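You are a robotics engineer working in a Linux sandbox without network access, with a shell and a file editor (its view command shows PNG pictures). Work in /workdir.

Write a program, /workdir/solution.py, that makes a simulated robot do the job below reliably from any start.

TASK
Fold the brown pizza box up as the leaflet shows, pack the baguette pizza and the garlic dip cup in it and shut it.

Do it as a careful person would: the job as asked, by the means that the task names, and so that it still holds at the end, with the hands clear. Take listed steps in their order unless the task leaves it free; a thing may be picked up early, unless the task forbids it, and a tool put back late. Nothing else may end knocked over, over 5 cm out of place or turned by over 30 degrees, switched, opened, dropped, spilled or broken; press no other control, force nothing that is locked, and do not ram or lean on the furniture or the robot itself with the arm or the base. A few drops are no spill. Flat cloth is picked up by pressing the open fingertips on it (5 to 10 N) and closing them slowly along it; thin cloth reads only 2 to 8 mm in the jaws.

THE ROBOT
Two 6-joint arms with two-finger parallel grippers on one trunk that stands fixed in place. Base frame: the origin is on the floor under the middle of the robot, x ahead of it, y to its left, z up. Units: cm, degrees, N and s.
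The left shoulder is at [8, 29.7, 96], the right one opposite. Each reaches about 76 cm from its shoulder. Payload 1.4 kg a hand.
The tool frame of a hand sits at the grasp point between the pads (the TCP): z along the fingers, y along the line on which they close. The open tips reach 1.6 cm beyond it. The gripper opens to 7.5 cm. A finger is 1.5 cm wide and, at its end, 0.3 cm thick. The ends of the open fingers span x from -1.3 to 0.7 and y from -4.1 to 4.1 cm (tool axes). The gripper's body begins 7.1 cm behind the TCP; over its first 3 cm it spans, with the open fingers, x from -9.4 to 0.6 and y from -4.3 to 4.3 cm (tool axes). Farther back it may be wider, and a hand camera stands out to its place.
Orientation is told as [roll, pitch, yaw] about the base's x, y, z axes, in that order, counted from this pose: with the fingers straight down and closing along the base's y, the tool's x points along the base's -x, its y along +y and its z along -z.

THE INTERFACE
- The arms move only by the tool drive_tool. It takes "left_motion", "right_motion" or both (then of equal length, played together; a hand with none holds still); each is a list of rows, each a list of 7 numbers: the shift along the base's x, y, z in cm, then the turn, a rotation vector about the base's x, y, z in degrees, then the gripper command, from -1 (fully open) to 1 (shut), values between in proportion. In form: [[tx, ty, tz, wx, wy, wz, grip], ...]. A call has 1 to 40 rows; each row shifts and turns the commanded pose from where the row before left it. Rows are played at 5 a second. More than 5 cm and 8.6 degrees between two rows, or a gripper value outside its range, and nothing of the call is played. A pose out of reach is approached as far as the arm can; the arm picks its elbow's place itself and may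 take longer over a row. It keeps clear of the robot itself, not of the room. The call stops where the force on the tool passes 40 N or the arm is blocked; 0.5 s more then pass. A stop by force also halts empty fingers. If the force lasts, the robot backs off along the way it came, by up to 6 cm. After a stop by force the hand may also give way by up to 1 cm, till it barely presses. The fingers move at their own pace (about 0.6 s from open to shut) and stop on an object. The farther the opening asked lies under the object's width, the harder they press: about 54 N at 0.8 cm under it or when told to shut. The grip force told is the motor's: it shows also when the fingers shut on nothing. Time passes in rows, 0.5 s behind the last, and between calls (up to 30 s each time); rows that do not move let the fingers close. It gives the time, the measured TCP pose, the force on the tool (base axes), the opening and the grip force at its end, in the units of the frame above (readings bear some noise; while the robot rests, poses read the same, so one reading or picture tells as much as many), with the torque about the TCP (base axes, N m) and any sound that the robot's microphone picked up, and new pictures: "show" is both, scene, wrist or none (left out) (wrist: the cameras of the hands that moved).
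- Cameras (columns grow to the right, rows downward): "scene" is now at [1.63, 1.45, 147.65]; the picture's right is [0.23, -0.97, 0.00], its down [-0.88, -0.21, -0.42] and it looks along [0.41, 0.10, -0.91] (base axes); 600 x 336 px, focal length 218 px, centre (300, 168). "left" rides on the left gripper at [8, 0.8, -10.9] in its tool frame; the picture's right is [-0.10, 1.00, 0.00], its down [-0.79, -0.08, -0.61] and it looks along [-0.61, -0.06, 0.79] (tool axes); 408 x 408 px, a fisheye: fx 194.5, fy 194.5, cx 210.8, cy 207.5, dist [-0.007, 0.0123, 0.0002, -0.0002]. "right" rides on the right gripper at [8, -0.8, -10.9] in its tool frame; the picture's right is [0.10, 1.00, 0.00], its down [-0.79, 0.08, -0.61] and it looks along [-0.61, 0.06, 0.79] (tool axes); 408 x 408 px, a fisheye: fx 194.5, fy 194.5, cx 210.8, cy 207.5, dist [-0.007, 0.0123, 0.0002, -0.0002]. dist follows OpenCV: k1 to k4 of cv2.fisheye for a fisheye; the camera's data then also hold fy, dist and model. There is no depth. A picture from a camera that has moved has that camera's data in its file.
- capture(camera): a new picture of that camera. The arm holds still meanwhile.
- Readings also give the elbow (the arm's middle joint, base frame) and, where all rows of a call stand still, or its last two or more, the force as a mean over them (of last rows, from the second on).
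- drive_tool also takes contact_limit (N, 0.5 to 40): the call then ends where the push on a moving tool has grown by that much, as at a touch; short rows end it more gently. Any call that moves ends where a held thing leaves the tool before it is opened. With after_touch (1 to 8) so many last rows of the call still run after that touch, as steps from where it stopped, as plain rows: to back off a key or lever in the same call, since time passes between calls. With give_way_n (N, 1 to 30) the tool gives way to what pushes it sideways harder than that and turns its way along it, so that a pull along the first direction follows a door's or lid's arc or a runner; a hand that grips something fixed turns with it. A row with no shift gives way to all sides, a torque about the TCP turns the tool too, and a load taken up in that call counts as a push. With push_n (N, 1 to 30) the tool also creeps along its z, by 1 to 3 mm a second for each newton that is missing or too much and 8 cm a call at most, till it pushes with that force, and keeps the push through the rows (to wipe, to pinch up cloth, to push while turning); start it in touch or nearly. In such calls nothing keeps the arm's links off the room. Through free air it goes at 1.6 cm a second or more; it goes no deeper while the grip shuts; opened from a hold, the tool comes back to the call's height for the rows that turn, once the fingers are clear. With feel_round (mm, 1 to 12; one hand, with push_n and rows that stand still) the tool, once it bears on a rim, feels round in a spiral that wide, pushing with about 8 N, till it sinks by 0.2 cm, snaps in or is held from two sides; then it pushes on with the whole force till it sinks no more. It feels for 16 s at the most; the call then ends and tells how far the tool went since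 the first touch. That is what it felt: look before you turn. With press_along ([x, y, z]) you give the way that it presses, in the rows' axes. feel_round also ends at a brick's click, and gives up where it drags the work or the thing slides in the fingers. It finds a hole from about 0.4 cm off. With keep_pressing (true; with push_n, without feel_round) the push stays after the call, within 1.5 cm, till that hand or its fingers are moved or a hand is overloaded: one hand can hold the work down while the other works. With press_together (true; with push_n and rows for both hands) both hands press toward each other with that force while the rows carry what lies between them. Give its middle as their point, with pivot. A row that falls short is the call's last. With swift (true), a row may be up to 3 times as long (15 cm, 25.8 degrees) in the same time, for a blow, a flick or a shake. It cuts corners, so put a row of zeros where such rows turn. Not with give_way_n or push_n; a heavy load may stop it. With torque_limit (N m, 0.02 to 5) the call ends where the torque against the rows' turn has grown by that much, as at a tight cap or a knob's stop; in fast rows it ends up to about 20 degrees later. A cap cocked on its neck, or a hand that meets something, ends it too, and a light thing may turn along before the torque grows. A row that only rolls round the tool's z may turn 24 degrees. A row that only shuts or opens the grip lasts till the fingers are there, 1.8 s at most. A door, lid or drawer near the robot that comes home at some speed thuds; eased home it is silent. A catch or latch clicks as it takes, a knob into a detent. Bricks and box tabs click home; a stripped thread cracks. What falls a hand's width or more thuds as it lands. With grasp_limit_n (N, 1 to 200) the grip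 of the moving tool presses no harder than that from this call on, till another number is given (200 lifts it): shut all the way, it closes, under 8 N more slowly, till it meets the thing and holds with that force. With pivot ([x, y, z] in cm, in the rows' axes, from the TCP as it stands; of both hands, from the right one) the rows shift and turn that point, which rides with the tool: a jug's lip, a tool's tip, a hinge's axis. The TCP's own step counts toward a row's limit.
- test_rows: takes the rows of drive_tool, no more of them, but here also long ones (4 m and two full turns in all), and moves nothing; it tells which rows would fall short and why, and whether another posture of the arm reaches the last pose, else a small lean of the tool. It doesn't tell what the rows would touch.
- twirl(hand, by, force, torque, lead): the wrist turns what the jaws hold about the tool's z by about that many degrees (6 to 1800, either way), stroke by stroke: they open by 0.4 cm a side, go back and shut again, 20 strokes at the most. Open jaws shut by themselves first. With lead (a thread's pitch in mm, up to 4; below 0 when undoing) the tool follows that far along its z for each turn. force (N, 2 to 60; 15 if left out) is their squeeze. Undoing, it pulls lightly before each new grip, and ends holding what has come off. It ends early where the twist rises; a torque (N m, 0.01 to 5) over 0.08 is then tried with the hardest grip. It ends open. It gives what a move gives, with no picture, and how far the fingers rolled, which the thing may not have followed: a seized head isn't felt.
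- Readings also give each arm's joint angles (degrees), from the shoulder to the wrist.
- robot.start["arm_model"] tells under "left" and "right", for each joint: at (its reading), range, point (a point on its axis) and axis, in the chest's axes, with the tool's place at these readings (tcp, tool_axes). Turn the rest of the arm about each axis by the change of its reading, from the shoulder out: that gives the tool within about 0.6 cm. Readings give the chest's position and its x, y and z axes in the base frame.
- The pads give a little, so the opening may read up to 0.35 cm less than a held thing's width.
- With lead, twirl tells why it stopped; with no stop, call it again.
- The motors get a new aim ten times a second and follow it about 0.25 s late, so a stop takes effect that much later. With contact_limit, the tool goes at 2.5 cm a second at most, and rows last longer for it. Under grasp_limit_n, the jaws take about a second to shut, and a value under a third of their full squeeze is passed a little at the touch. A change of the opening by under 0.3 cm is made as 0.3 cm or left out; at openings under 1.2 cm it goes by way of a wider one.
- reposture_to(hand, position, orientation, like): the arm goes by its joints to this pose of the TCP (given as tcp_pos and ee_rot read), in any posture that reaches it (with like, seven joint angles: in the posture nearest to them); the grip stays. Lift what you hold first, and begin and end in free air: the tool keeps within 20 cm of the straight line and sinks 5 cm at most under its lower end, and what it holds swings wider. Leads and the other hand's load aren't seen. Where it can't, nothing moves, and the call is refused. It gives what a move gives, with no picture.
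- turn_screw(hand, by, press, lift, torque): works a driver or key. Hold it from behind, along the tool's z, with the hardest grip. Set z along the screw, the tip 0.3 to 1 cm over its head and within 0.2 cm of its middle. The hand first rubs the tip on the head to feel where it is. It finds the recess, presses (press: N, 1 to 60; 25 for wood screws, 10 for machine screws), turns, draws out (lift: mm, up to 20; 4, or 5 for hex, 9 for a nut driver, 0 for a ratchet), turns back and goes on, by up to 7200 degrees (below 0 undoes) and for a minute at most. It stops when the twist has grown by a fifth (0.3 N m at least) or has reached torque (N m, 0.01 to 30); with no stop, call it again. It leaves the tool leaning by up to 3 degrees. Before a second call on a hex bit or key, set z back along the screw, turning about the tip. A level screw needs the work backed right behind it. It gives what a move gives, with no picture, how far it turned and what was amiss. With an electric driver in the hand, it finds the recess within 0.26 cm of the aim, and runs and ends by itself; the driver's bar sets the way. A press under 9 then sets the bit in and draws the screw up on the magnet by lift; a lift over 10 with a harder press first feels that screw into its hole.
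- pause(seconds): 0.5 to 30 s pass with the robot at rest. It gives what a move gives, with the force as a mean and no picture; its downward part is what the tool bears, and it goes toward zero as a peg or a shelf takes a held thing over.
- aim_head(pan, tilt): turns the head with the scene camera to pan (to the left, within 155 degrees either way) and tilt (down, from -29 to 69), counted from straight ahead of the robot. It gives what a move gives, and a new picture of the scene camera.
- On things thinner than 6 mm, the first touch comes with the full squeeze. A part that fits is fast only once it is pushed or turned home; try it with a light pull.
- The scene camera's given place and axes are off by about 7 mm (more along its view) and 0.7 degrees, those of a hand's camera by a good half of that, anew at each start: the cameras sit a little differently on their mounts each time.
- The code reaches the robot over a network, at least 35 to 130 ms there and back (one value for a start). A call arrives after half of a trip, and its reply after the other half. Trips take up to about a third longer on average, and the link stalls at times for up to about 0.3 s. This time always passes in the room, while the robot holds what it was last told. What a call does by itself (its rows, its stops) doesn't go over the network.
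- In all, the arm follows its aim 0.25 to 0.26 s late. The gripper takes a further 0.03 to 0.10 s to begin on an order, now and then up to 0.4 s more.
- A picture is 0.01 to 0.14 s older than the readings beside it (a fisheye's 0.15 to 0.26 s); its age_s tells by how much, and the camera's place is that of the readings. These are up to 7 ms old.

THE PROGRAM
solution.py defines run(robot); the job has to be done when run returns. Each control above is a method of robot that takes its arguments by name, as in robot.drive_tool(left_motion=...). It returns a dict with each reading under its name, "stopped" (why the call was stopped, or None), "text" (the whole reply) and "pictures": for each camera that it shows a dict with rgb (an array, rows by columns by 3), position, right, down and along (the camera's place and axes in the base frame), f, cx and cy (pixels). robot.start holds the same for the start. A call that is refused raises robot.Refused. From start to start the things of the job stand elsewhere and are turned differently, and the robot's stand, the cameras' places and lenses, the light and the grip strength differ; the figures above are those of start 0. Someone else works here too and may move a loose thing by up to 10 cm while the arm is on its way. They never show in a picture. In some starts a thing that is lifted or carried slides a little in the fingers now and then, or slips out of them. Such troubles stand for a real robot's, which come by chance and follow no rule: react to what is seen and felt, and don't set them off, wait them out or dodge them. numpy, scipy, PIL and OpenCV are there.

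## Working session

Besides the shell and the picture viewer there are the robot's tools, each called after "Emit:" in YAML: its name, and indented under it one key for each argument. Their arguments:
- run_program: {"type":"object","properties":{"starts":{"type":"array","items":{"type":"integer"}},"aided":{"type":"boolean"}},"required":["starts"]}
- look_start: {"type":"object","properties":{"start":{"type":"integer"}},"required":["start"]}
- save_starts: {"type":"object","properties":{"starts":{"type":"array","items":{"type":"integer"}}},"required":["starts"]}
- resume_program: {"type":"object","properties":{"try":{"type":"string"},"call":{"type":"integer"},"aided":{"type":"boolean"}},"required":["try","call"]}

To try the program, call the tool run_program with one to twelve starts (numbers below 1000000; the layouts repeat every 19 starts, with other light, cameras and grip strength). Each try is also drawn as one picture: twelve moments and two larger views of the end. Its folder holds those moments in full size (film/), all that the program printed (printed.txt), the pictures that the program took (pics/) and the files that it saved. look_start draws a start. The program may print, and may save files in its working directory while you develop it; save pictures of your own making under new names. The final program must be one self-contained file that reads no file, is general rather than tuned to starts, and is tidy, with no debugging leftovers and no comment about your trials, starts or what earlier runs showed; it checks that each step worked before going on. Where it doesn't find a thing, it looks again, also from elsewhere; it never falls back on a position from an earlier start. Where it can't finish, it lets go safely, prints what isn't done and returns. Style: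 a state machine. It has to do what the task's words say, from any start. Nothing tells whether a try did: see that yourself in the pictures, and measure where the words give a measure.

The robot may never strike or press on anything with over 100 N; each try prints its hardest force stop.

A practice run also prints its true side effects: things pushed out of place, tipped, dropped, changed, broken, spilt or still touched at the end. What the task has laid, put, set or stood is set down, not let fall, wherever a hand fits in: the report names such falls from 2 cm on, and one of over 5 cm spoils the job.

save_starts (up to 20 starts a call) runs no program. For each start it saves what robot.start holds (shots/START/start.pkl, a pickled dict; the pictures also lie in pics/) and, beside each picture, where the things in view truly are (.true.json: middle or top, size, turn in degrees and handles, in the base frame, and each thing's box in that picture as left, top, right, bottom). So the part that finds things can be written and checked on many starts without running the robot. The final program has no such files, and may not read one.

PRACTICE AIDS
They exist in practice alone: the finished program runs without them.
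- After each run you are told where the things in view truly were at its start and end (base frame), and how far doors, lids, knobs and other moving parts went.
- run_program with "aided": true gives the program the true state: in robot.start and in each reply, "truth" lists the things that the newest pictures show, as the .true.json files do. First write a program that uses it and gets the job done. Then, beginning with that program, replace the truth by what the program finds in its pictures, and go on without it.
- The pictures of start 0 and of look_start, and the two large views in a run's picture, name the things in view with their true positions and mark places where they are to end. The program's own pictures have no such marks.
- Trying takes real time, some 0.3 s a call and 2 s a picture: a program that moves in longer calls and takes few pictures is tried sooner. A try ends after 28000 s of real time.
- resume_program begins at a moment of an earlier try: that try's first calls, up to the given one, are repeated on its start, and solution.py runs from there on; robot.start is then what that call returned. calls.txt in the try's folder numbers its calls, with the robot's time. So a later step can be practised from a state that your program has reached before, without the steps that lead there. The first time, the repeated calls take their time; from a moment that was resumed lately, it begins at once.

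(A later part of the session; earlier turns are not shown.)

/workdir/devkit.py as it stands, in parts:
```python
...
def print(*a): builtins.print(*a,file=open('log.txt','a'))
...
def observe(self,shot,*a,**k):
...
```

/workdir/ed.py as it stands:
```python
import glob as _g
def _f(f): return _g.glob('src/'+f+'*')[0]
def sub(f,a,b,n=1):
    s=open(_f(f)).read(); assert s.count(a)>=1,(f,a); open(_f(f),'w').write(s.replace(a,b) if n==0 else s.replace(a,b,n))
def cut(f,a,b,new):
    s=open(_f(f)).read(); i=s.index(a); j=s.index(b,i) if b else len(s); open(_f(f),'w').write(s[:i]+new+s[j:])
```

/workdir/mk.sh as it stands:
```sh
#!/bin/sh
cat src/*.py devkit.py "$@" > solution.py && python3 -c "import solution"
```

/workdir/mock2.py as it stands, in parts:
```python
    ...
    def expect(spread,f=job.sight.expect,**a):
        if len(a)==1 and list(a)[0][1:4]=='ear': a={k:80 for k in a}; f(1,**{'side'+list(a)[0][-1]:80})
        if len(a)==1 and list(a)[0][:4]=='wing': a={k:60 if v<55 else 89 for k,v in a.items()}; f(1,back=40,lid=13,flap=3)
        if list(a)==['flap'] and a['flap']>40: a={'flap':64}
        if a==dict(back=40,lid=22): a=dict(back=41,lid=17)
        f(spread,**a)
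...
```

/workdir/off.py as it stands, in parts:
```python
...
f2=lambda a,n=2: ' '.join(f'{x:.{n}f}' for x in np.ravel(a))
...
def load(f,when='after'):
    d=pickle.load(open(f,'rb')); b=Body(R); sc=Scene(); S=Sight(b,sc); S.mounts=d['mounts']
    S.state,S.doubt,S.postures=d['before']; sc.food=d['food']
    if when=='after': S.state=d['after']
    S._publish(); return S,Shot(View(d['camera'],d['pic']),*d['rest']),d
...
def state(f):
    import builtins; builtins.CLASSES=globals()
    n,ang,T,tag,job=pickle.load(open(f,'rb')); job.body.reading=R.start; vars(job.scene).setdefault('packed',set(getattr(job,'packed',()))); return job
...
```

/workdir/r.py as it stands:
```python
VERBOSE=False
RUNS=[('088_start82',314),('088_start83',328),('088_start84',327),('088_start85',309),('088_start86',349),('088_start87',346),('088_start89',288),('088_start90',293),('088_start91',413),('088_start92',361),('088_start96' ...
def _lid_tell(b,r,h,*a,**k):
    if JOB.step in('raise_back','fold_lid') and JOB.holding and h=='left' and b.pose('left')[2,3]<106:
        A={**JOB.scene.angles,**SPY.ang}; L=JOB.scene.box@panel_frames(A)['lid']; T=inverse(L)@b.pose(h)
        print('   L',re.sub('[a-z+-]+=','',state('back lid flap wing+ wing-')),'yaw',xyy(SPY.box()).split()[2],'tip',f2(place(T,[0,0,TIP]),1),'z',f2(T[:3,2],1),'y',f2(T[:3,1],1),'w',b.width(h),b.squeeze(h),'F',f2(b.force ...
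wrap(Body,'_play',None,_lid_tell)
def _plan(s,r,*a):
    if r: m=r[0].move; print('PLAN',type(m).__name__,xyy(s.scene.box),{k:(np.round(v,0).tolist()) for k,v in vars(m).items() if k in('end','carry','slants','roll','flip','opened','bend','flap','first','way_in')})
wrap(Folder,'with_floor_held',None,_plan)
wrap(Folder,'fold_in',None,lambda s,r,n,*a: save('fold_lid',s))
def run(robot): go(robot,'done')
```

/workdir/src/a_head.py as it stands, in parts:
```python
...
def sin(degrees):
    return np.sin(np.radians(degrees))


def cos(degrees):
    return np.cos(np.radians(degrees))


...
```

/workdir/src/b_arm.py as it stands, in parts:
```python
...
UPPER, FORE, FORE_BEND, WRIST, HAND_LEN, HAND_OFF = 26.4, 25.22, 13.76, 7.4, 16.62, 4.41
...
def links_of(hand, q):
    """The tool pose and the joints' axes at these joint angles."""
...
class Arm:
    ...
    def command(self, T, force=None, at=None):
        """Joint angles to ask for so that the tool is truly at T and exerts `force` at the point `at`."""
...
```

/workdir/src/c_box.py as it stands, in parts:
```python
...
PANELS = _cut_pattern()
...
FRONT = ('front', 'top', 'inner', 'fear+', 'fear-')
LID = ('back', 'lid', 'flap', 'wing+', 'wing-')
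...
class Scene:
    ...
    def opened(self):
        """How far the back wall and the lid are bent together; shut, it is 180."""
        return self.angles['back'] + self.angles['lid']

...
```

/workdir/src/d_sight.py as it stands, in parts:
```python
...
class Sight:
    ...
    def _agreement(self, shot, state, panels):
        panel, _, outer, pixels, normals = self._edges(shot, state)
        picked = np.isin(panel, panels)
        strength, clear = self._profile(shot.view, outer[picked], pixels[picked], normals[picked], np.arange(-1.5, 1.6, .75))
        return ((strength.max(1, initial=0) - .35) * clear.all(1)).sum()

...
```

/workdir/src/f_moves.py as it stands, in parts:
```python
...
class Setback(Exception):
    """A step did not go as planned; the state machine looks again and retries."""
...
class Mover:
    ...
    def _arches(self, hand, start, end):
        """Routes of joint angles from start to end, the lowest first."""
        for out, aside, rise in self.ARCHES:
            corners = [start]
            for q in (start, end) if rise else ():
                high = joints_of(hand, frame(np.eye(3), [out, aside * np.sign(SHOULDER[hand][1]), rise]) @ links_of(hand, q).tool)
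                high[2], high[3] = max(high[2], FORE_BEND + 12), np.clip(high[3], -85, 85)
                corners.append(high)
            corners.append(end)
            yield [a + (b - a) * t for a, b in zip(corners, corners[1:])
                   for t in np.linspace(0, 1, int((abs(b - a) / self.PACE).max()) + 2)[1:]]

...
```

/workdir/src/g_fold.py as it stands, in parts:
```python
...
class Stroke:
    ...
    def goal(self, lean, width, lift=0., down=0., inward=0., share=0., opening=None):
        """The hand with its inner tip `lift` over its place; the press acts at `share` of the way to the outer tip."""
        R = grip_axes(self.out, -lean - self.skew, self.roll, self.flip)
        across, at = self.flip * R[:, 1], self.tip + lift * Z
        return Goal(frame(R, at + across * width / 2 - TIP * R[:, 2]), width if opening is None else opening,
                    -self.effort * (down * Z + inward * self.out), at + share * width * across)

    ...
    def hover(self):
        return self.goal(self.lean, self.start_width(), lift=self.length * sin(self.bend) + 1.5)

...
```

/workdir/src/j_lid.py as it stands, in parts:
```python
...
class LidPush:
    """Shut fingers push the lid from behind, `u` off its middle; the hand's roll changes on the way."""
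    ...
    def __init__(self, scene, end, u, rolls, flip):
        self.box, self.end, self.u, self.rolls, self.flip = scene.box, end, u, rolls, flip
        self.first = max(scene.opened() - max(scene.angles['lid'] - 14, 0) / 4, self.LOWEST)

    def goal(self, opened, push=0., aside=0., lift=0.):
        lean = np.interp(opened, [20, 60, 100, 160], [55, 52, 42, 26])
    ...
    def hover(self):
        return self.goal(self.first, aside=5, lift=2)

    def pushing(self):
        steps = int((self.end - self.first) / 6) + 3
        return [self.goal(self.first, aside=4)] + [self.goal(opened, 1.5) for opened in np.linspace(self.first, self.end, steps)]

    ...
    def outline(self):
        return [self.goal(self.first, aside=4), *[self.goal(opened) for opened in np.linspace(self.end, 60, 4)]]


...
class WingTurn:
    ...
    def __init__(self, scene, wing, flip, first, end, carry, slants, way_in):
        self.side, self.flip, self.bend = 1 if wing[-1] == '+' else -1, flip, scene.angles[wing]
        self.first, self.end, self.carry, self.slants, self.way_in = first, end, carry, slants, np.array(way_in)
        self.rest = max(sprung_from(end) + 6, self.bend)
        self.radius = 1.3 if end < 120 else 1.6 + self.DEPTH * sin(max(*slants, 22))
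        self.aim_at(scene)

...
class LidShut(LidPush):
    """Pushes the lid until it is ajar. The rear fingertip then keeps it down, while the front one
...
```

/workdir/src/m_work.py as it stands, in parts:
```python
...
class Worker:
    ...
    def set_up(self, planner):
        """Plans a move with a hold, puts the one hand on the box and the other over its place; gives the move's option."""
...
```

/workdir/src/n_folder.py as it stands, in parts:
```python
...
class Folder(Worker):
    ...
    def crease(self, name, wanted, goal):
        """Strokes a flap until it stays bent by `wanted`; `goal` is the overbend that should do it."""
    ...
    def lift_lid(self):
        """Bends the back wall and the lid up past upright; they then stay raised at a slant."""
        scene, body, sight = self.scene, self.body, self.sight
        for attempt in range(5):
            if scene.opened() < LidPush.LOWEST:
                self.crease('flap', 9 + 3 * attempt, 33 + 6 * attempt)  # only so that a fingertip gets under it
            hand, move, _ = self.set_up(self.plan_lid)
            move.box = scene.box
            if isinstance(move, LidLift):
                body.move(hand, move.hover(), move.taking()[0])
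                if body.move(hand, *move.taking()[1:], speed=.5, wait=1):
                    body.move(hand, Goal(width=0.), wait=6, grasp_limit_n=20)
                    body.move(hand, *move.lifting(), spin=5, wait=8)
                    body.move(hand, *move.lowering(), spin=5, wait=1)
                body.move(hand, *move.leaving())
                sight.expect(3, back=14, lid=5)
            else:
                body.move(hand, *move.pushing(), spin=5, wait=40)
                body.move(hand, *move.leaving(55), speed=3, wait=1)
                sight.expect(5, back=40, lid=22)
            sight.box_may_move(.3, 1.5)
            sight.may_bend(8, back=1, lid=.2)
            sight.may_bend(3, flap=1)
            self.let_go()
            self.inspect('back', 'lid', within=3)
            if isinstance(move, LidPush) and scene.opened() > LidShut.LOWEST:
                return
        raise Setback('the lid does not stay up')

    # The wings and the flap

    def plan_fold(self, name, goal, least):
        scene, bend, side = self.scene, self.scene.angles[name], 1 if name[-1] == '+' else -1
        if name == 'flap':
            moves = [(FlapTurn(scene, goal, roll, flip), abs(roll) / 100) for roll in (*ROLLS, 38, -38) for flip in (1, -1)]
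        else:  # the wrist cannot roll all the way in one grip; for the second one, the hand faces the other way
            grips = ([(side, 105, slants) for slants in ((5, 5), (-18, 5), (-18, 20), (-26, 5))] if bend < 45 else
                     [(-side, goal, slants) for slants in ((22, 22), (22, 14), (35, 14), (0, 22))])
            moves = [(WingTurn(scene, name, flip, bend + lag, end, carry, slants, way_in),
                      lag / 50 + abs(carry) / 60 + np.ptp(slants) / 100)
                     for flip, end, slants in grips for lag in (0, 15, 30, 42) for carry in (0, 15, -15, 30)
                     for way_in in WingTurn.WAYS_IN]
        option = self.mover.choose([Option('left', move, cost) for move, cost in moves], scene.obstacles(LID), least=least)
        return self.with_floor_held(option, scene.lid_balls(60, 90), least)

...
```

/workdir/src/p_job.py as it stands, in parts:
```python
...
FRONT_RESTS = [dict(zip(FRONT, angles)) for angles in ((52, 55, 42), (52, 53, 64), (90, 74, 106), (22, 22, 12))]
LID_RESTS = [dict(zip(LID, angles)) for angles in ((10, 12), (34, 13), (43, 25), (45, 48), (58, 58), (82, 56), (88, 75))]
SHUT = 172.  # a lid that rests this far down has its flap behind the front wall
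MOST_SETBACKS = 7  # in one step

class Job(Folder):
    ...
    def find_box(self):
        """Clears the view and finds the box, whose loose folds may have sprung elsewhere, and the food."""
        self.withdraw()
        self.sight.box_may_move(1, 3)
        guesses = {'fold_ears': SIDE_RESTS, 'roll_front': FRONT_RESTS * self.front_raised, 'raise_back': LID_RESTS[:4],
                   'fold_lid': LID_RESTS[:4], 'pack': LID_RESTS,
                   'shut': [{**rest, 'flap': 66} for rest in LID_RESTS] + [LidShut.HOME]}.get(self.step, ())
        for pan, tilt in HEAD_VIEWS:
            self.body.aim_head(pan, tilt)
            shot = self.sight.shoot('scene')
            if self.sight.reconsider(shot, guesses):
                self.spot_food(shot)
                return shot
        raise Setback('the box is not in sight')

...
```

```bash
cd /workdir
python3 - <<'EOF'
from ed import *
sub('j_',"""        self.first = max(scene.opened() - max(scene.angles['lid'] - 14, 0) / 4, self.LOWEST)
""","""        self.first = max(scene.opened() - max(scene.angles['lid'] - 14, 0) / 4, self.LOWEST)
        self.beyond = 5 + 4 * max(cos(self.first + scene.angles['flap']), 0)  # the fingers come down clear of the flap's edge
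""")
sub('j_',"return self.goal(self.first, aside=5, lift=2)","return self.goal(self.first, aside=self.beyond, lift=2)")
sub('j_',"""        return [self.goal(self.first, aside=4), *[self.goal(opened) for opened in np.linspace(self.end, 60, 4)]]
""","""        return [self.pushing()[0], self.hover(), *[self.goal(opened) for opened in np.linspace(self.end, 60, 4)]]
""")
sub('j_',"1.6 + self.DEPTH * sin(max(*slants, 22))","1.6 + self.DEPTH * sin(slants[0])")
sub('n_',"(35, 14), (0, 22))])","(35, 14), (10, 22))])")
sub('f_',"""                high[2], high[3] = max(high[2], FORE_BEND + 12), np.clip(high[3], -85, 85)
""","""                high[2] = max(high[2], FORE_BEND + 12)
                asked = self.body.arms[hand].command(links_of(hand, high).tool)[3]
                high[3] += np.clip(asked, -85, 85) - asked
""")
cut('n_',"        for attempt in range(5):\n            if scene.opened() < LidPush.LOWEST:","            hand, move, _ = self.set_up(self.plan_lid)","""        for attempt in range(5):
            if scene.opened() > 38:
                break
            if scene.opened() < LidPush.LOWEST:
                self.crease('flap', 9 + 3 * attempt, 33 + 6 * attempt)  # only so that a fingertip gets under it
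""")
cut('n_',"            if isinstance(move, LidPush) and scene.opened() > LidShut.LOWEST:","\n    # The wings and the flap","""        if scene.opened() <= 38 or scene.angles['back'] < 23:
            raise Setback('the back wall does not stay up')
""")
sub('p_',"((10, 12), (34, 13), (43, 25), (45, 48), (58, 58), (82, 56), (88, 75))]","((10, 12), (24, 0), (34, 13), (43, 25), (8, 42), (45, 48), (58, 58), (82, 56),\n                                                  (88, 75), (40, 120))]")
sub('p_',"LID_RESTS[:4]","LID_RESTS[:5]",0)
EOF
sed -n '/def lift_lid/,/# The wings/p' src/n_folder.py; sed -n '/def reconsider/,/^    def [a-z]/p' src/d_sight.py
cat > /tmp/r129.py <<'EOF'
exec(open('off.py').read())
job=state('runs/100_start129/state_672.pkl')
print(f2(job.body.arms['left'].errors[:13],1))
EOF
python3 /tmp/r129.py
```

```text
    def lift_lid(self):
        """Bends the back wall and the lid up past upright; they then stay raised at a slant."""
        scene, body, sight = self.scene, self.body, self.sight
        for attempt in range(5):
            if scene.opened() > 38:
                break
            if scene.opened() < LidPush.LOWEST:
                self.crease('flap', 9 + 3 * attempt, 33 + 6 * attempt)  # only so that a fingertip gets under it
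            hand, move, _ = self.set_up(self.plan_lid)
            move.box = scene.box
            if isinstance(move, LidLift):
                body.move(hand, move.hover(), move.taking()[0])
                if body.move(hand, *move.taking()[1:], speed=.5, wait=1):
                    body.move(hand, Goal(width=0.), wait=6, grasp_limit_n=20)
                    body.move(hand, *move.lifting(), spin=5, wait=8)
                    body.move(hand, *move.lowering(), spin=5, wait=1)
                body.move(hand, *move.leaving())
                sight.expect(3, back=14, lid=5)
            else:
                body.move(hand, *move.pushing(), spin=5, wait=40)
                body.move(hand, *move.leaving(55), speed=3, wait=1)
                sight.expect(5, back=40, lid=22)
            sight.box_may_move(.3, 1.5)
            sight.may_bend(8, back=1, lid=.2)
            sight.may_bend(3, flap=1)
            self.let_go()
            self.inspect('back', 'lid', within=3)
        if scene.opened() <= 38 or scene.angles['back'] < 23:
            raise Setback('the back wall does not stay up')

    # The wings and the flap
    def reconsider(self, shot, guesses):
        """Looks for the box all over the bench, with its folds as they were or as in the guess that fits best."""
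        state, doubt = self.state, self.doubt
        best = 0, state, doubt
        for guess in ({}, *guesses):
            self.state, self.doubt = state.copy(), doubt.copy()
            self.expect(4, **guess)
            score = self.observe(shot, 27, 40) and self._agreement(shot, self.state, range(len(PANELS)))
            if score > 1.05 * best[0]:
                best = score, self.state, self.doubt
        score, self.state, self.doubt = best
        self._publish()
        return score > 0

    def observe(self, shot, span=12., spin=24.):
0.1 0.8 0.4 -3.6 2.1 -1.6 -0.1 -0.8 -2.0 -0.6 0.4 0.0 0.7
```

```bash
cd /workdir && sed -n 100,371p src/d_sight.py
```

```text
        rays = (targets - eye) @ frames[:, :3, :3]
        hits = np.full(rays.shape[:2], np.inf)
        for level in (.03, CARD - .03):
            share = (level - start[..., 2]) / (rays[..., 2] + 1e-9)
            met = (panel_at(start + share[..., None] * rays) == np.arange(len(frames))[:, None]) & (share > 0)
            hits = np.where(met, np.minimum(hits, share), hits)
        return hits


Shot = namedtuple('Shot', 'view read load width hiding')


class Sight:
    """A Kalman filter over the box's place, its folds and the errors of the arms and cameras, fed by pictures."""
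    FOLDS = slice(4, 18)  # they follow the box's x, y, z and yaw
    OWN = {'left': slice(18, 43), 'right': slice(43, 68), 'scene': slice(68, 74)}
    FINGERTIP = np.array([.68, .19, TIP])  # as the camera sees it; y counts from the pad

    def __init__(self, body, scene):
        self.body, self.scene = body, scene
        self.state = np.r_[44, 12, scene.table, 0, np.zeros(14), Arm.USUAL, Arm.USUAL, np.zeros(6)]
        self.doubt = np.diag(np.r_[30, 30, 2, 40, np.full(14, .3), Arm.SPREAD, Arm.SPREAD, .5, .5, .5, .5, .5, .9] ** 2)
        self.mounts = {hand: inverse(body.read_pose(hand)) @ View(hand, body.reading['pictures'][hand]).given for hand in HANDS}
        self.postures = {hand: body.joints(hand) for hand in HANDS}
        self.locked = set()
        self._publish()

    def _publish(self):
        for name in self.scene.packed & set(self.scene.food):
            self.scene.food[name] = self._box(self.state) @ inverse(self.scene.box) @ self.scene.food[name]
        self.scene.box, self.scene.table = self._box(self.state), self.state[2]
        self.scene.angles = dict(zip(HINGES, self.state[self.FOLDS]))
        for hand in HANDS:
            self.body.arms[hand].errors = self.state[self.OWN[hand]]

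    @staticmethod
    def _box(state):
        return frame(turn(Z, state[3]), state[:3])

    def _frames(self, state):
        return np.array([*panel_frames(dict(zip(HINGES, state[self.FOLDS]))).values()])

    def camera(self, shot, state=None):
        """Where the camera truly was."""
        name = shot.view.camera
        errors = (self.state if state is None else state)[self.OWN[name]]
        if name == 'scene':
            return shot.view.given @ nudge(errors)
        return self.body.arms[name].true_pose(shot.read, shot.load, errors) @ self.mounts[name] @ nudge(errors[Arm.CAMERA])

    def shoot(self, camera):
        body = self.body
        view = View(camera, body.robot.capture(camera=camera)['pictures'][camera])
        arms = np.vstack([body.balls(hand) + [0, 0, 0, .2 if hand == camera else 1] for hand in HANDS])
        if camera == 'scene':
            return Shot(view, None, None, None, arms)
        return Shot(view, view.given @ inverse(self.mounts[camera]), body.load(camera), body.width(camera), arms)

    # What the robot's own work changes

    def box_may_move(self, shift, spin, to=None):
        if to is not None:
            self.state[[0, 1, 3]] = *to[:2, 3], atan(to[1, 0], to[0, 0])
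        self.doubt[[0, 1, 3], [0, 1, 3]] += np.square([shift, shift, spin])
        self._publish()

    def expect(self, spread, **angles):
        """These folds should now stand at these angles, each give or take `spread`."""
        for name, angle in angles.items():
            k = self.FOLDS.start + HINGES.index(name)
            self.state[k], self.doubt[k], self.doubt[:, k] = angle, 0, 0
            self.doubt[k, k] = spread ** 2
        self._publish()

    def lock(self, **angles):
        """These folds are held at these angles for good."""
        self.locked |= set(angles)
        self.expect(.3, **angles)

    def may_bend(self, spread, **shares):
        """These folds may have moved together, each by its share of `spread`."""
        way = np.zeros(len(self.state))
        way[self.FOLDS] = [shares.get(name, 0) for name in HINGES]
        self.doubt += spread ** 2 * np.outer(way, way)

    def spread(self, *names):
        """The doubt that is left about the sum of these folds."""
        picked = [self.FOLDS.start + HINGES.index(name) for name in names]
        return np.sqrt(self.doubt[np.ix_(picked, picked)].sum())

    def telling(self, eye, name):
        """How well an eye at this place can read a fold's angle."""
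        way = np.r_[np.zeros(4), np.array(HINGES) == name, np.zeros(len(self.state) - 18)]
        eye, marks = place(inverse(self.scene.box), eye), []
        for off in np.array([-1, 0, .7]) * min(self.spread(name), 15):
            frames = self._frames(self.state + off * way)
            edges = Edges(frames, eye)
            moves = Edges.placed(self._frames(self.state + (off + 1) * way), edges.panel, edges.local) - edges.points
            shifts = (moves * edges.aside).sum(1) / np.linalg.norm(edges.points - eye, axis=1)
            face_on = abs((unit(edges.points - eye) * frames[edges.panel, :3, 2]).sum(1))
            marks.append(np.linalg.norm(shifts * np.where(edges.outer, 1, .4) * np.minimum(face_on / .25, 1)))
        return min(marks)

    # Fitting the box to a picture

    def _edges(self, shot, state):
        """The edges in view, with their pixels and their outward normals in the picture."""
        view, box = shot.view, self._box(state)
        camera = inverse(box) @ self.camera(shot, state)
        edges = Edges(self._frames(state), camera[:3, 3])
        pixels = view.project(camera, edges.points)
        along = unit(view.project(camera, edges.points + .1 * edges.along) - pixels)
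        normals = along[:, ::-1] * [1, -1]
        normals *= np.sign(((view.project(camera, edges.points + .1 * edges.aside) - pixels) * normals).sum(1))[:, None]
        hiding = np.vstack([shot.hiding, self.scene.food_balls()])
        hidden = behind(hiding, place(box, camera[:3, 3]), place(box, edges.points), .15)
        keep = (sample(np.float32(view.inside), pixels) > .9) & ~hidden
        return edges.panel[keep], edges.local[keep], edges.outer[keep], pixels[keep], normals[keep]

    @staticmethod
    def _profile(view, outer, pixels, normals, steps):
        """How much of an edge there is at these steps along each normal, from 0 to about 1."""
        def at(image, shift):
            return sample(image, pixels[:, None] + normals[:, None] * (steps + shift)[:, None])
        step = .6 * (at(view.card, -1) - at(view.card, 1)) + .5 * (at(view.card, -3) - at(view.card, 3))
        ridge = np.tanh((at(view.busy, 0) - (at(view.busy, -5) + at(view.busy, 5)) / 2) / .06)
        return np.where(outer[:, None], step, ridge), np.minimum(at(view.clear, -3.5), at(view.clear, 3.5)) > .9

    def _agreement(self, shot, state, panels):
        panel, _, outer, pixels, normals = self._edges(shot, state)
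        picked = np.isin(panel, panels)
        strength, clear = self._profile(shot.view, outer[picked], pixels[picked], normals[picked], np.arange(-1.5, 1.6, .75))
        return ((strength.max(1, initial=0) - .35) * clear.all(1)).sum()

    def _scan(self, shot, state, doubt):
        """Tries the doubtful folds through their whole range; gives the state and the panels that were not made out."""
        unseen = []
        spreads, ways = np.linalg.eigh(doubt[self.FOLDS, self.FOLDS])
        doubtful = [(np.sqrt(s), w) for s, w in zip(spreads[::-1], ways.T[::-1]) if s > 3.5 ** 2]
        for spread, way in doubtful * (1 + (len(doubtful) > 1)):
            way = np.r_[np.zeros(4), way, np.zeros(len(state) - 18)]
            panels = np.flatnonzero(abs(self._frames(state + way) - self._frames(state)).max((1, 2)) > .03)
            done = (state - self.state) @ way
            steps = np.arange(-3 * spread, 3 * spread, 1.5 if len(panels) > 3 else 2.5)
            trials = [(step, state + (step - done) * way) for step in steps]
            trials = [(step, trial) for step, trial in trials if trial[self.FOLDS][abs(way[self.FOLDS]) > .3].min() > -25]
            scores = [self._agreement(shot, trial, panels) - (step / spread) ** 2 for step, trial in trials]
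            unseen = [k for k in unseen if k not in panels]
            if max(scores) > 2.5:
                state = trials[np.argmax(scores)][1]
            else:
                unseen += list(panels)
        return state, unseen

    def _tips(self, shot):
        """The fingertips in the tool's frame and in the picture."""
        if shot.view.camera == 'scene' or shot.width < OPEN - .2:
            return np.zeros((0, 3)), np.zeros((0, 2))
        mount = self.mounts[shot.view.camera]
        tips = [(self.FINGERTIP + Y * shot.width / 2) * [1, s, 1] for s in (-1, 1)]
        found = [(tip, shot.view.fingertip(shot.view.project(mount, tip))) for tip in tips]
        found = [pair for pair in found if pair[1] is not None]
        return np.reshape([tip for tip, _ in found], (-1, 3)), np.reshape([pixel for _, pixel in found], (-1, 2))

    def _refine(self, shot, state, doubt, skipped, rounds, widest):
        """Pulls the state to the nearest edges; gives it with its doubt and the count and share of edges that fit."""
        view, own = shot.view, self.OWN[shot.view.camera]
        tips, tip_pixels = self._tips(shot)
        free = np.r_[0:18, own.start:own.stop]
        for k in range(rounds):
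            if k % 3 == 0:
                found = self._edges(shot, state)
                panel, local, outer, _, normals = (a[~np.isin(found[0], skipped)] for a in found)

                def predict(x):
                    camera = inverse(self._box(x)) @ self.camera(shot, x)
                    pixels = view.project(camera, Edges.placed(self._frames(x), panel, local))
                    seen = view.project(self.mounts[view.camera] @ nudge(x[own][Arm.CAMERA]), tips) if len(tips) else tip_pixels
                    return pixels, np.r_[(pixels * normals).sum(1), seen.ravel()]
                base = predict(state)[1]
                slopes = np.zeros((len(base), len(state)))
                slopes[:, free] = np.transpose([predict(state + step)[1] - base for step in .02 * np.eye(len(state))[free]]) / .02
                vague = 3 * np.sqrt(((slopes @ doubt) * slopes).sum(1))[:len(panel)]
            pixels, now = predict(state)
            reach = np.maximum(np.minimum(vague, widest) * .6 ** k, 2.5)
            steps = np.arange(-reach.max(initial=3) - 1, reach.max(initial=3) + 1.1, .25)
            strength, clear = self._profile(view, outer, pixels, normals, steps)
            strength *= clear & (abs(steps) < reach[:, None] + 1)
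            best = steps[np.argmax(strength * np.exp(-.3 * (steps / reach[:, None]) ** 2), 1)]
            peak = np.where(abs(steps - best[:, None]) < 2, strength, 0)
            top = peak.max(1, initial=0)
            share = np.maximum(peak - .75 * top[:, None], 0)
            misses = np.r_[share @ steps / (share.sum(1) + 1e-9), tip_pixels.ravel() - now[len(panel):]]
            trust = np.r_[(top > .35) * np.where(outer, 1 / 1.5 ** 2, 1 / 3 ** 2), np.full(tips.size // 3 * 2, 2.)]
            scale = np.r_[np.maximum(reach / 3, .8), np.full(tips.size // 3 * 2, max(8 * .6 ** k, 1.))]
            move = np.zeros(len(state))
            for _ in range(4):
                weights = trust / (1 + ((misses - slopes @ move) / scale) ** 2)
                after = np.linalg.inv(np.linalg.inv(doubt) + slopes.T @ (weights[:, None] * slopes))
                move = after @ (slopes.T @ (weights * misses) + np.linalg.solve(doubt, self.state - state))
            state = state + move
        fits = ((top > .35) & (abs(misses - slopes @ move)[:len(panel)] < 1.3))[outer]
        return state, (after + after.T) / 2, fits.sum(), fits.sum() / max(clear[outer][:, len(steps) // 2].sum(), 1)

    def _search(self, shot, span, spin):
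        """The state with the box where its shape best matches the card in the picture."""
        view, state, camera = shot.view, self.state.copy(), self.camera(shot)
        edges = Edges(self._frames(state), place(inverse(self._box(state)), camera[:3, 3]))
        around = (edges.points + 1.6 * edges.aside)[edges.outer][::3]
        points = np.vstack([(edges.points - 1.2 * edges.aside)[edges.outer][::3], self.scene.box_points()[::9], around])
        signs = np.r_[np.ones(len(points) - len(around)), -1.5 * np.ones(len(around))]
        image = blur((view.card - .5) * view.clear, 1)
        for reach, turns, pitch in ((span, spin, 1.5), (1.5, 4, .5)):
            shifts = np.mgrid[-reach:reach + .1:pitch, -reach:reach + .1:pitch, 0:1].reshape(3, -1).T + state[:3]
            yaws = state[3] + np.arange(-turns, turns + .1, 2.6 * pitch)
            scores = np.array([sample(image, view.project(camera, shifts[:, None] + points @ turn(Z, yaw).T)) @ signs
                               for yaw in yaws])
            best = np.unravel_index(scores.argmax(), scores.shape)
            state[:4] = *shifts[best[1]], yaws[best[0]]
        return state

    def _fit(self, shot, state, doubt, widest):
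        vague = np.sqrt(np.diag(doubt)[self.FOLDS]) > 3.5
        if vague.any():
            moved = abs(self._frames(state + np.r_[np.zeros(4), vague, np.zeros(len(state) - 18)]) - self._frames(state))
            state = self._refine(shot, state, doubt, np.flatnonzero(moved.max((1, 2)) > 1e-6), 3, widest)[0]
        state, unseen = self._scan(shot, state, doubt)
        return self._refine(shot, state, doubt, unseen, 6, 7 if vague.any() else widest)

    def _forget_posture(self, shot):
        hand = shot.view.camera
        posture = joints_of(hand, shot.read)
        kept = np.exp(-np.linalg.norm(posture - self.postures[hand]) / 50 - .05)
        picked = np.arange(len(self.state))[self.OWN[hand]][Arm.PASSING]
        self.postures[hand] = posture
        self.state[picked] *= kept
        self.doubt[picked] *= kept
        self.doubt[:, picked] *= kept
        self.doubt[picked, picked] += (1 - kept ** 2) * Arm.SPREAD[Arm.PASSING] ** 2

    def reconsider(self, shot, guesses):
        """Looks for the box all over the bench, with its folds as they were or as in the guess that fits best."""
        state, doubt = self.state, self.doubt
        best = 0, state, doubt
        for guess in ({}, *guesses):
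            self.state, self.doubt = state.copy(), doubt.copy()
            self.expect(4, **guess)
            score = self.observe(shot, 27, 40) and self._agreement(shot, self.state, range(len(PANELS)))
            if score > 1.05 * best[0]:
                best = score, self.state, self.doubt
        score, self.state, self.doubt = best
        self._publish()
        return score > 0

    def observe(self, shot, span=12., spin=24.):
        """Updates the estimate from a picture; tells whether the box was made out in it."""
        if shot.view.camera in HANDS:
            self._forget_posture(shot)
        creeping = [abs(angle) > 5 and name not in self.locked for name, angle in self.scene.angles.items()]
        self.doubt[self.FOLDS, self.FOLDS] += np.diag(creeping) * .5 ** 2
        state, doubt, count, share = self._fit(shot, self.state, self.doubt, 14)
        if share < .75 and span:
            loose = self.doubt.copy()
            loose[[0, 1, 3], [0, 1, 3]] += 16, 16, 50
            again = self._fit(shot, self._search(shot, span, spin), loose, 14)
            if again[3] > share + .1 and again[2] > count:
                state, doubt, count, share = again
        if count < 20 or share < .55:
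            return False
        self.state, self.doubt = state, doubt
        self._publish()
        return True
```

```bash
cd /workdir && cat > /tmp/g.py <<'EOF'
exec(open('off.py').read())
import re
for d in sorted(glob.glob('runs/100_start*'))[int(sys.argv[1])::2]:
    L=open(d+'/log.txt').read().split('\n'); step=None; finds=[]
    for l in L:
        if l.startswith('==='): step=l.split()[1]
        m=re.match(r'  #(\d+) find',l)
        if m and step in('pack','shut'): finds.append((step,int(m[1])))
    picks=[f for f in finds if f[0]=='pack'][:1]+[f for f in finds if f[0]=='shut'][:1]
    for step,n in picks:
        S,sh,D=load(f'{d}/shot_{n:04d}.pkl','before'); S.locked=set(FRONT+('side+','side-'))
        guesses=LID_RESTS if step=='pack' else [{**r,'flap':66} for r in LID_RESTS]+[LidShut.HOME]
        st,db=S.state,S.doubt; out=[]
        for g in ({},*guesses):
            S.state,S.doubt=st.copy(),db.copy(); S.expect(4,**g)
            sc=S.observe(sh,27,40) and S._agreement(sh,S.state,range(len(PANELS)))
            out.append(f"{sc:.0f}@{S.scene.angles['back']:.0f}+{S.scene.angles['lid']:.0f}" if sc else '-')
        print(d[-3:],step,f"true {D['ang']['back']:.0f}+{D['ang']['lid']:.0f}:",' '.join(out),flush=True)
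EOF
export OMP_NUM_THREADS=1 OPENBLAS_NUM_THREADS=1; python3 /tmp/g.py 0 > /tmp/g0 2>&1 & python3 /tmp/g.py 1 > /tmp/g1 2>&1; wait; cat /tmp/g0 /tmp/g1
```

```text
119 pack true 37+10: 239@37+9 238@27+19 239@35+10 238@34+12 238@33+13 220@15+32 92@45+48 68@58+58 73@82+56 124@90+87 145@45+126
119 shut true 89+93: 177@88+92 65@10+12 65@24+0 66@34+13 46@43+25 66@8+42 53@45+48 80@58+58 198@91+85 219@88+89 156@56+119 204@86+91
121 pack true 36+7: 210@35+8 211@25+18 210@34+9 210@33+10 209@32+12 211@14+30 62@45+48 41@58+58 45@82+56 114@89+88 117@45+126
121 shut true 89+94: 177@87+92 53@10+12 53@24+0 54@34+13 33@43+25 53@8+42 41@45+48 66@58+58 191@91+85 207@87+90 140@57+118 194@86+92
123 pack true 37+9: 202@37+9 204@28+18 203@36+10 203@35+11 203@34+13 207@17+30 67@45+48 38@58+58 39@82+56 134@88+88 82@40+120
123 shut true 88+94: 196@86+91 58@10+12 58@24+0 59@34+13 41@43+25 49@8+42 51@45+48 68@58+58 152@86+72 197@86+91 147@58+117 194@85+92
125 pack true 12+14: 215@15+11 216@12+14 215@20+5 214@19+7 35@43+25 212@3+24 51@45+48 25@58+58 45@82+56 122@92+86 69@40+120
125 shut true 87+95: 188@86+92 50@10+12 50@24+0 50@34+13 33@43+25 40@8+42 41@45+48 52@58+58 119@85+61 187@86+91 147@61+114 190@85+93
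127 pack true 3+44: 243@5+42 223@13+34 236@25+21 219@23+24 56@43+25 244@5+41 60@45+48 47@58+58 53@82+56 148@91+87 87@40+120
127 shut true 36+127: 147@89+92 89@10+12 86@24+0 92@34+13 33@43+25 86@8+42 49@45+48 149@69+58 127@71+56 172@91+86 236@40+123 139@85+90
129 pack true 39+18: 221@40+16 73@10+12 82@24+0 221@38+18 221@37+20 221@23+34 67@45+48 32@58+58 36@82+56 130@90+87 75@40+120
129 shut true 39+18: 223@40+16 74@10+12 83@24+0 223@38+18 223@37+20 224@23+34 68@45+48 45@58+58 45@82+56 135@92+85 105@45+127 120@89+88
120 pack true 37+12: 236@37+11 235@30+18 237@37+10 236@36+12 236@35+13 233@21+28 82@45+48 49@58+58 51@82+56 164@103+74 128@44+127
120 shut true 88+94: 172@88+92 61@10+12 61@24+0 61@34+13 42@43+25 52@8+42 47@45+48 64@58+58 215@89+88 217@88+89 124@48+125 202@87+91
122 pack true 28+15: 227@29+14 225@23+20 227@31+11 227@30+12 68@43+25 227@13+30 67@45+48 50@58+58 70@82+56 153@90+87 105@40+120
122 shut true 87+95: 201@87+91 63@10+12 64@24+0 53@34+13 45@43+25 64@8+42 57@45+48 68@58+58 217@87+88 219@88+88 157@59+116 204@85+92
124 pack true 3+47: 230@5+44 230@16+34 232@28+21 232@27+24 232@25+26 230@7+43 87@45+48 42@58+58 49@82+56 107@90+86 94@40+120
124 shut true 36+126: 137@86+91 107@10+12 116@24+0 94@34+13 101@43+25 90@8+42 90@45+48 142@55+62 146@93+70 161@84+82 213@41+122 171@74+92
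126 pack true 36+16: 251@37+14 120@10+12 251@37+14 251@36+15 251@35+17 232@19+34 91@45+48 70@58+58 74@82+56 130@89+88 145@45+126
126 shut true 88+94: 222@87+92 88@10+12 86@24+0 85@34+13 65@43+25 86@8+42 73@45+48 103@58+58 223@89+83 226@87+90 179@56+119 228@86+92
128 pack true 4+48: 230@9+43 233@17+34 235@29+21 234@27+24 235@25+26 229@6+45 59@45+48 38@58+58 59@82+56 140@92+85 87@40+120
128 shut true 42+123: 106@88+91 58@10+12 61@24+0 54@34+13 49@43+25 61@8+42 147@44+56 147@45+56 93@90+77 99@84+84 216@41+124 141@72+96
130 pack true 4+50: 225@8+46 224@17+37 210@29+24 210@29+26 207@27+28 228@6+48 76@45+48 61@58+58 64@82+56 111@89+87 110@40+120
130 shut true 41+123: 162@86+90 83@10+12 82@24+0 84@34+13 93@43+25 80@8+42 85@45+48 169@57+64 166@66+53 180@83+83 231@43+121 219@73+94
```

```bash
cd /workdir && python3 - <<'EOF'
from ed import *
cut('p_',"LID_RESTS = [","SHUT = ","""LID_RESTS = [dict(zip(LID, angles))
             for angles in ((10, 12), (34, 13), (43, 25), (45, 48), (58, 58), (82, 56), (88, 75), (40, 120))]
""")
sub('p_',"LID_RESTS[:5]","LID_RESTS[:4]",0)
EOF
./M done | sed 's/.*roll [^|]*|//' ; grep "=== raise_back\|=== shut" runs/100_start12[04789]/log.txt runs/100_start130/log.txt | head -30
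```

```text
 slide>42 11 6 | bag 56 -7 -150 (16)>41 12 -128 | cup 61 14 0 (1)>47 8 7 [320 calls 1190s cpu 20s]
 slide>42 11 6 | bag 28 -10 120 (16)>43 12 142 | cup 58 -12 0 (1)>38 7 7 [327 calls 1239s cpu 22s]
 slide>42 11 6 | bag 56 -9 0 (16)>41 12 48 | cup 59 -0 0 (1)>46 7 3 [331 calls 1233s cpu 24s]
 slide>42 11 6 | bag 54 -6 60 (16)>40 11 77 | cup 61 -10 0 (3)>47 8 -21 [325 calls 1217s cpu 21s]
 slide>42 11 6 | slide>44 7 10 | slide>43 13 6 | bag 55 -25 12 (16)>42 14 48 | cup 60 -8 0 (1)>47 9 33 [332 calls 1263s cpu 21s]
 slide>42 11 6 | bag 29 -17 166 (16)>39 11 117 | cup 46 -22 0 (3)>46 16 5 [315 calls 1185s cpu 18s]
 slide>45 11 2 | slide>46 9 6 | slide>46 11 6 | bag 61 -8 30 (16)>45 12 48 | cup 66 3 0 (1)>50 7 -27 [335 calls 1283s cpu 24s]
 slide>42 11 6 | slide>42 7 10 | slide>41 9 2 | bag 43 -18 150 (16)>40 8 134 | cup 60 -13 0 (1)>45 14 -1 [335 calls 1243s cpu 27s]
 slide>42 11 6 | bag 56 -8 30 (16)>41 12 52 | cup 30 -11 0 (1)>47 8 7 [334 calls 1250s cpu 21s]
 slide>44 11 2 | bag 60 -16 26 (16)>43 12 50 | cup 42 -15 0 (1)>49 8 5 [328 calls 1259s cpu 21s]
 slide>42 11 6 | bag 42 -18 0 (16)>42 9 27 | cup 69 -14 0 (3)>37 15 5 [323 calls 1184s cpu 20s]
 slide>42 11 6 | bag 30 -16 4 (16)>41 12 52 | cup 62 -15 0 (1)>47 8 7 [314 calls 1201s cpu 18s]
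 slide>42 11 6 | bag 56 -13 180 (16)>41 12 -126 | cup 65 -6 0 (1)>47 8 39 [326 calls 1215s cpu 20s]
 slide>42 11 6 | bag 28 -8 -60 (16)>43 12 -38 | cup 39 -14 0 (1)>38 7 7 [329 calls 1256s cpu 21s]
 slide>42 11 6 | bag 38 -17 180 (16)>42 9 -151 | cup 61 -10 0 (3)>37 15 7 [318 calls 1175s cpu 17s]
 slide>42 11 6 | bag 38 -18 180 (16)>42 9 -151 | cup 64 -0 0 (3)>37 15 -23 [317 calls 1174s cpu 18s]
 slide>42 11 6 | bag 42 -18 180 (16)>42 9 -155 | cup 64 -11 0 (3)>37 15 3 [325 calls 1180s cpu 20s]
 slide>42 11 6 | bag 56 -12 0 (16)>41 10 -42 | cup 28 -10 0 (1)>46 16 3 [343 calls 1286s cpu 35s]
 slide>42 11 6 | bag 34 -18 180 (16)>42 9 -155 | cup 60 -12 0 (3)>37 15 -27 [352 calls 1334s cpu
runs/100_start120/log.txt:=== raise_back at #431 t=1044 #431 
runs/100_start120/log.txt:=== shut at #688 t=1732 #688 
runs/100_start124/log.txt:=== raise_back at #355 t=878 #355 
runs/100_start124/log.txt:=== raise_back at #444 t=1086 #444 
runs/100_start124/log.txt:=== shut at #635 t=1603 #635 
runs/100_start127/log.txt:=== raise_back at #289 t=748 #289 
runs/100_start127/log.txt:=== shut at #519 t=1346 #519 
runs/100_start128/log.txt:=== raise_back at #329 t=815 #329 
runs/100_start128/log.txt:=== shut at #564 t=1432 #564 bear+=87
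runs/100_start128/log.txt:=== shut at #676 t=1847 #676 
runs/100_start128/log.txt:=== shut at #729 t=2012 #729 
runs/100_start128/log.txt:=== shut at #743 t=2054 #743 
runs/100_start128/log.txt:=== shut at #755 t=2095 #755 
runs/100_start128/log.txt:=== shut at #767 t=2137 #767 
runs/100_start128/log.txt:=== shut at #779 t=2179 #779 
runs/100_start128/log.txt:=== shut at #850 t=2391 #850 back=30 fear+=84 lid=81 bear+=94
runs/100_start129/log.txt:=== raise_back at #447 t=1135 #447 
runs/100_start129/log.txt:=== shut at #672 t=1739 #672 
runs/100_start129/log.txt:=== shut at #688 t=1777 #688 
runs/100_start129/log.txt:=== shut at #705 t=1824 #705 
runs/100_start129/log.txt:=== shut at #721 t=1869 #721 
runs/100_start129/log.txt:=== shut at #737 t=1914 #737 
runs/100_start129/log.txt:=== shut at #753 t=1959 #753 
runs/100_start129/log.txt:=== shut at #769 t=2004 #769 
runs/100_start129/log.txt:=== shut at #785 t=2050 #785 
runs/100_start130/log.txt:=== raise_back at #304 t=752 #304 
runs/100_start130/log.txt:=== shut at #557 t=1417 #557 
runs/100_start130/log.txt:=== shut at #586 t=1523 #586 bear+=172
runs/100_start130/log.txt:=== shut at #592 t=1545 #592 
runs/100_start130/log.txt:=== shut at #598 t=1568 #598 
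```

```bash
cd /workdir && mkdir -p old/src_101 && cp src/*.py old/src_101/ && ./mk.sh r.py; df -h /workdir | tail -1
```

```text
/dev/vda        252G   14G   68G  18% /
```

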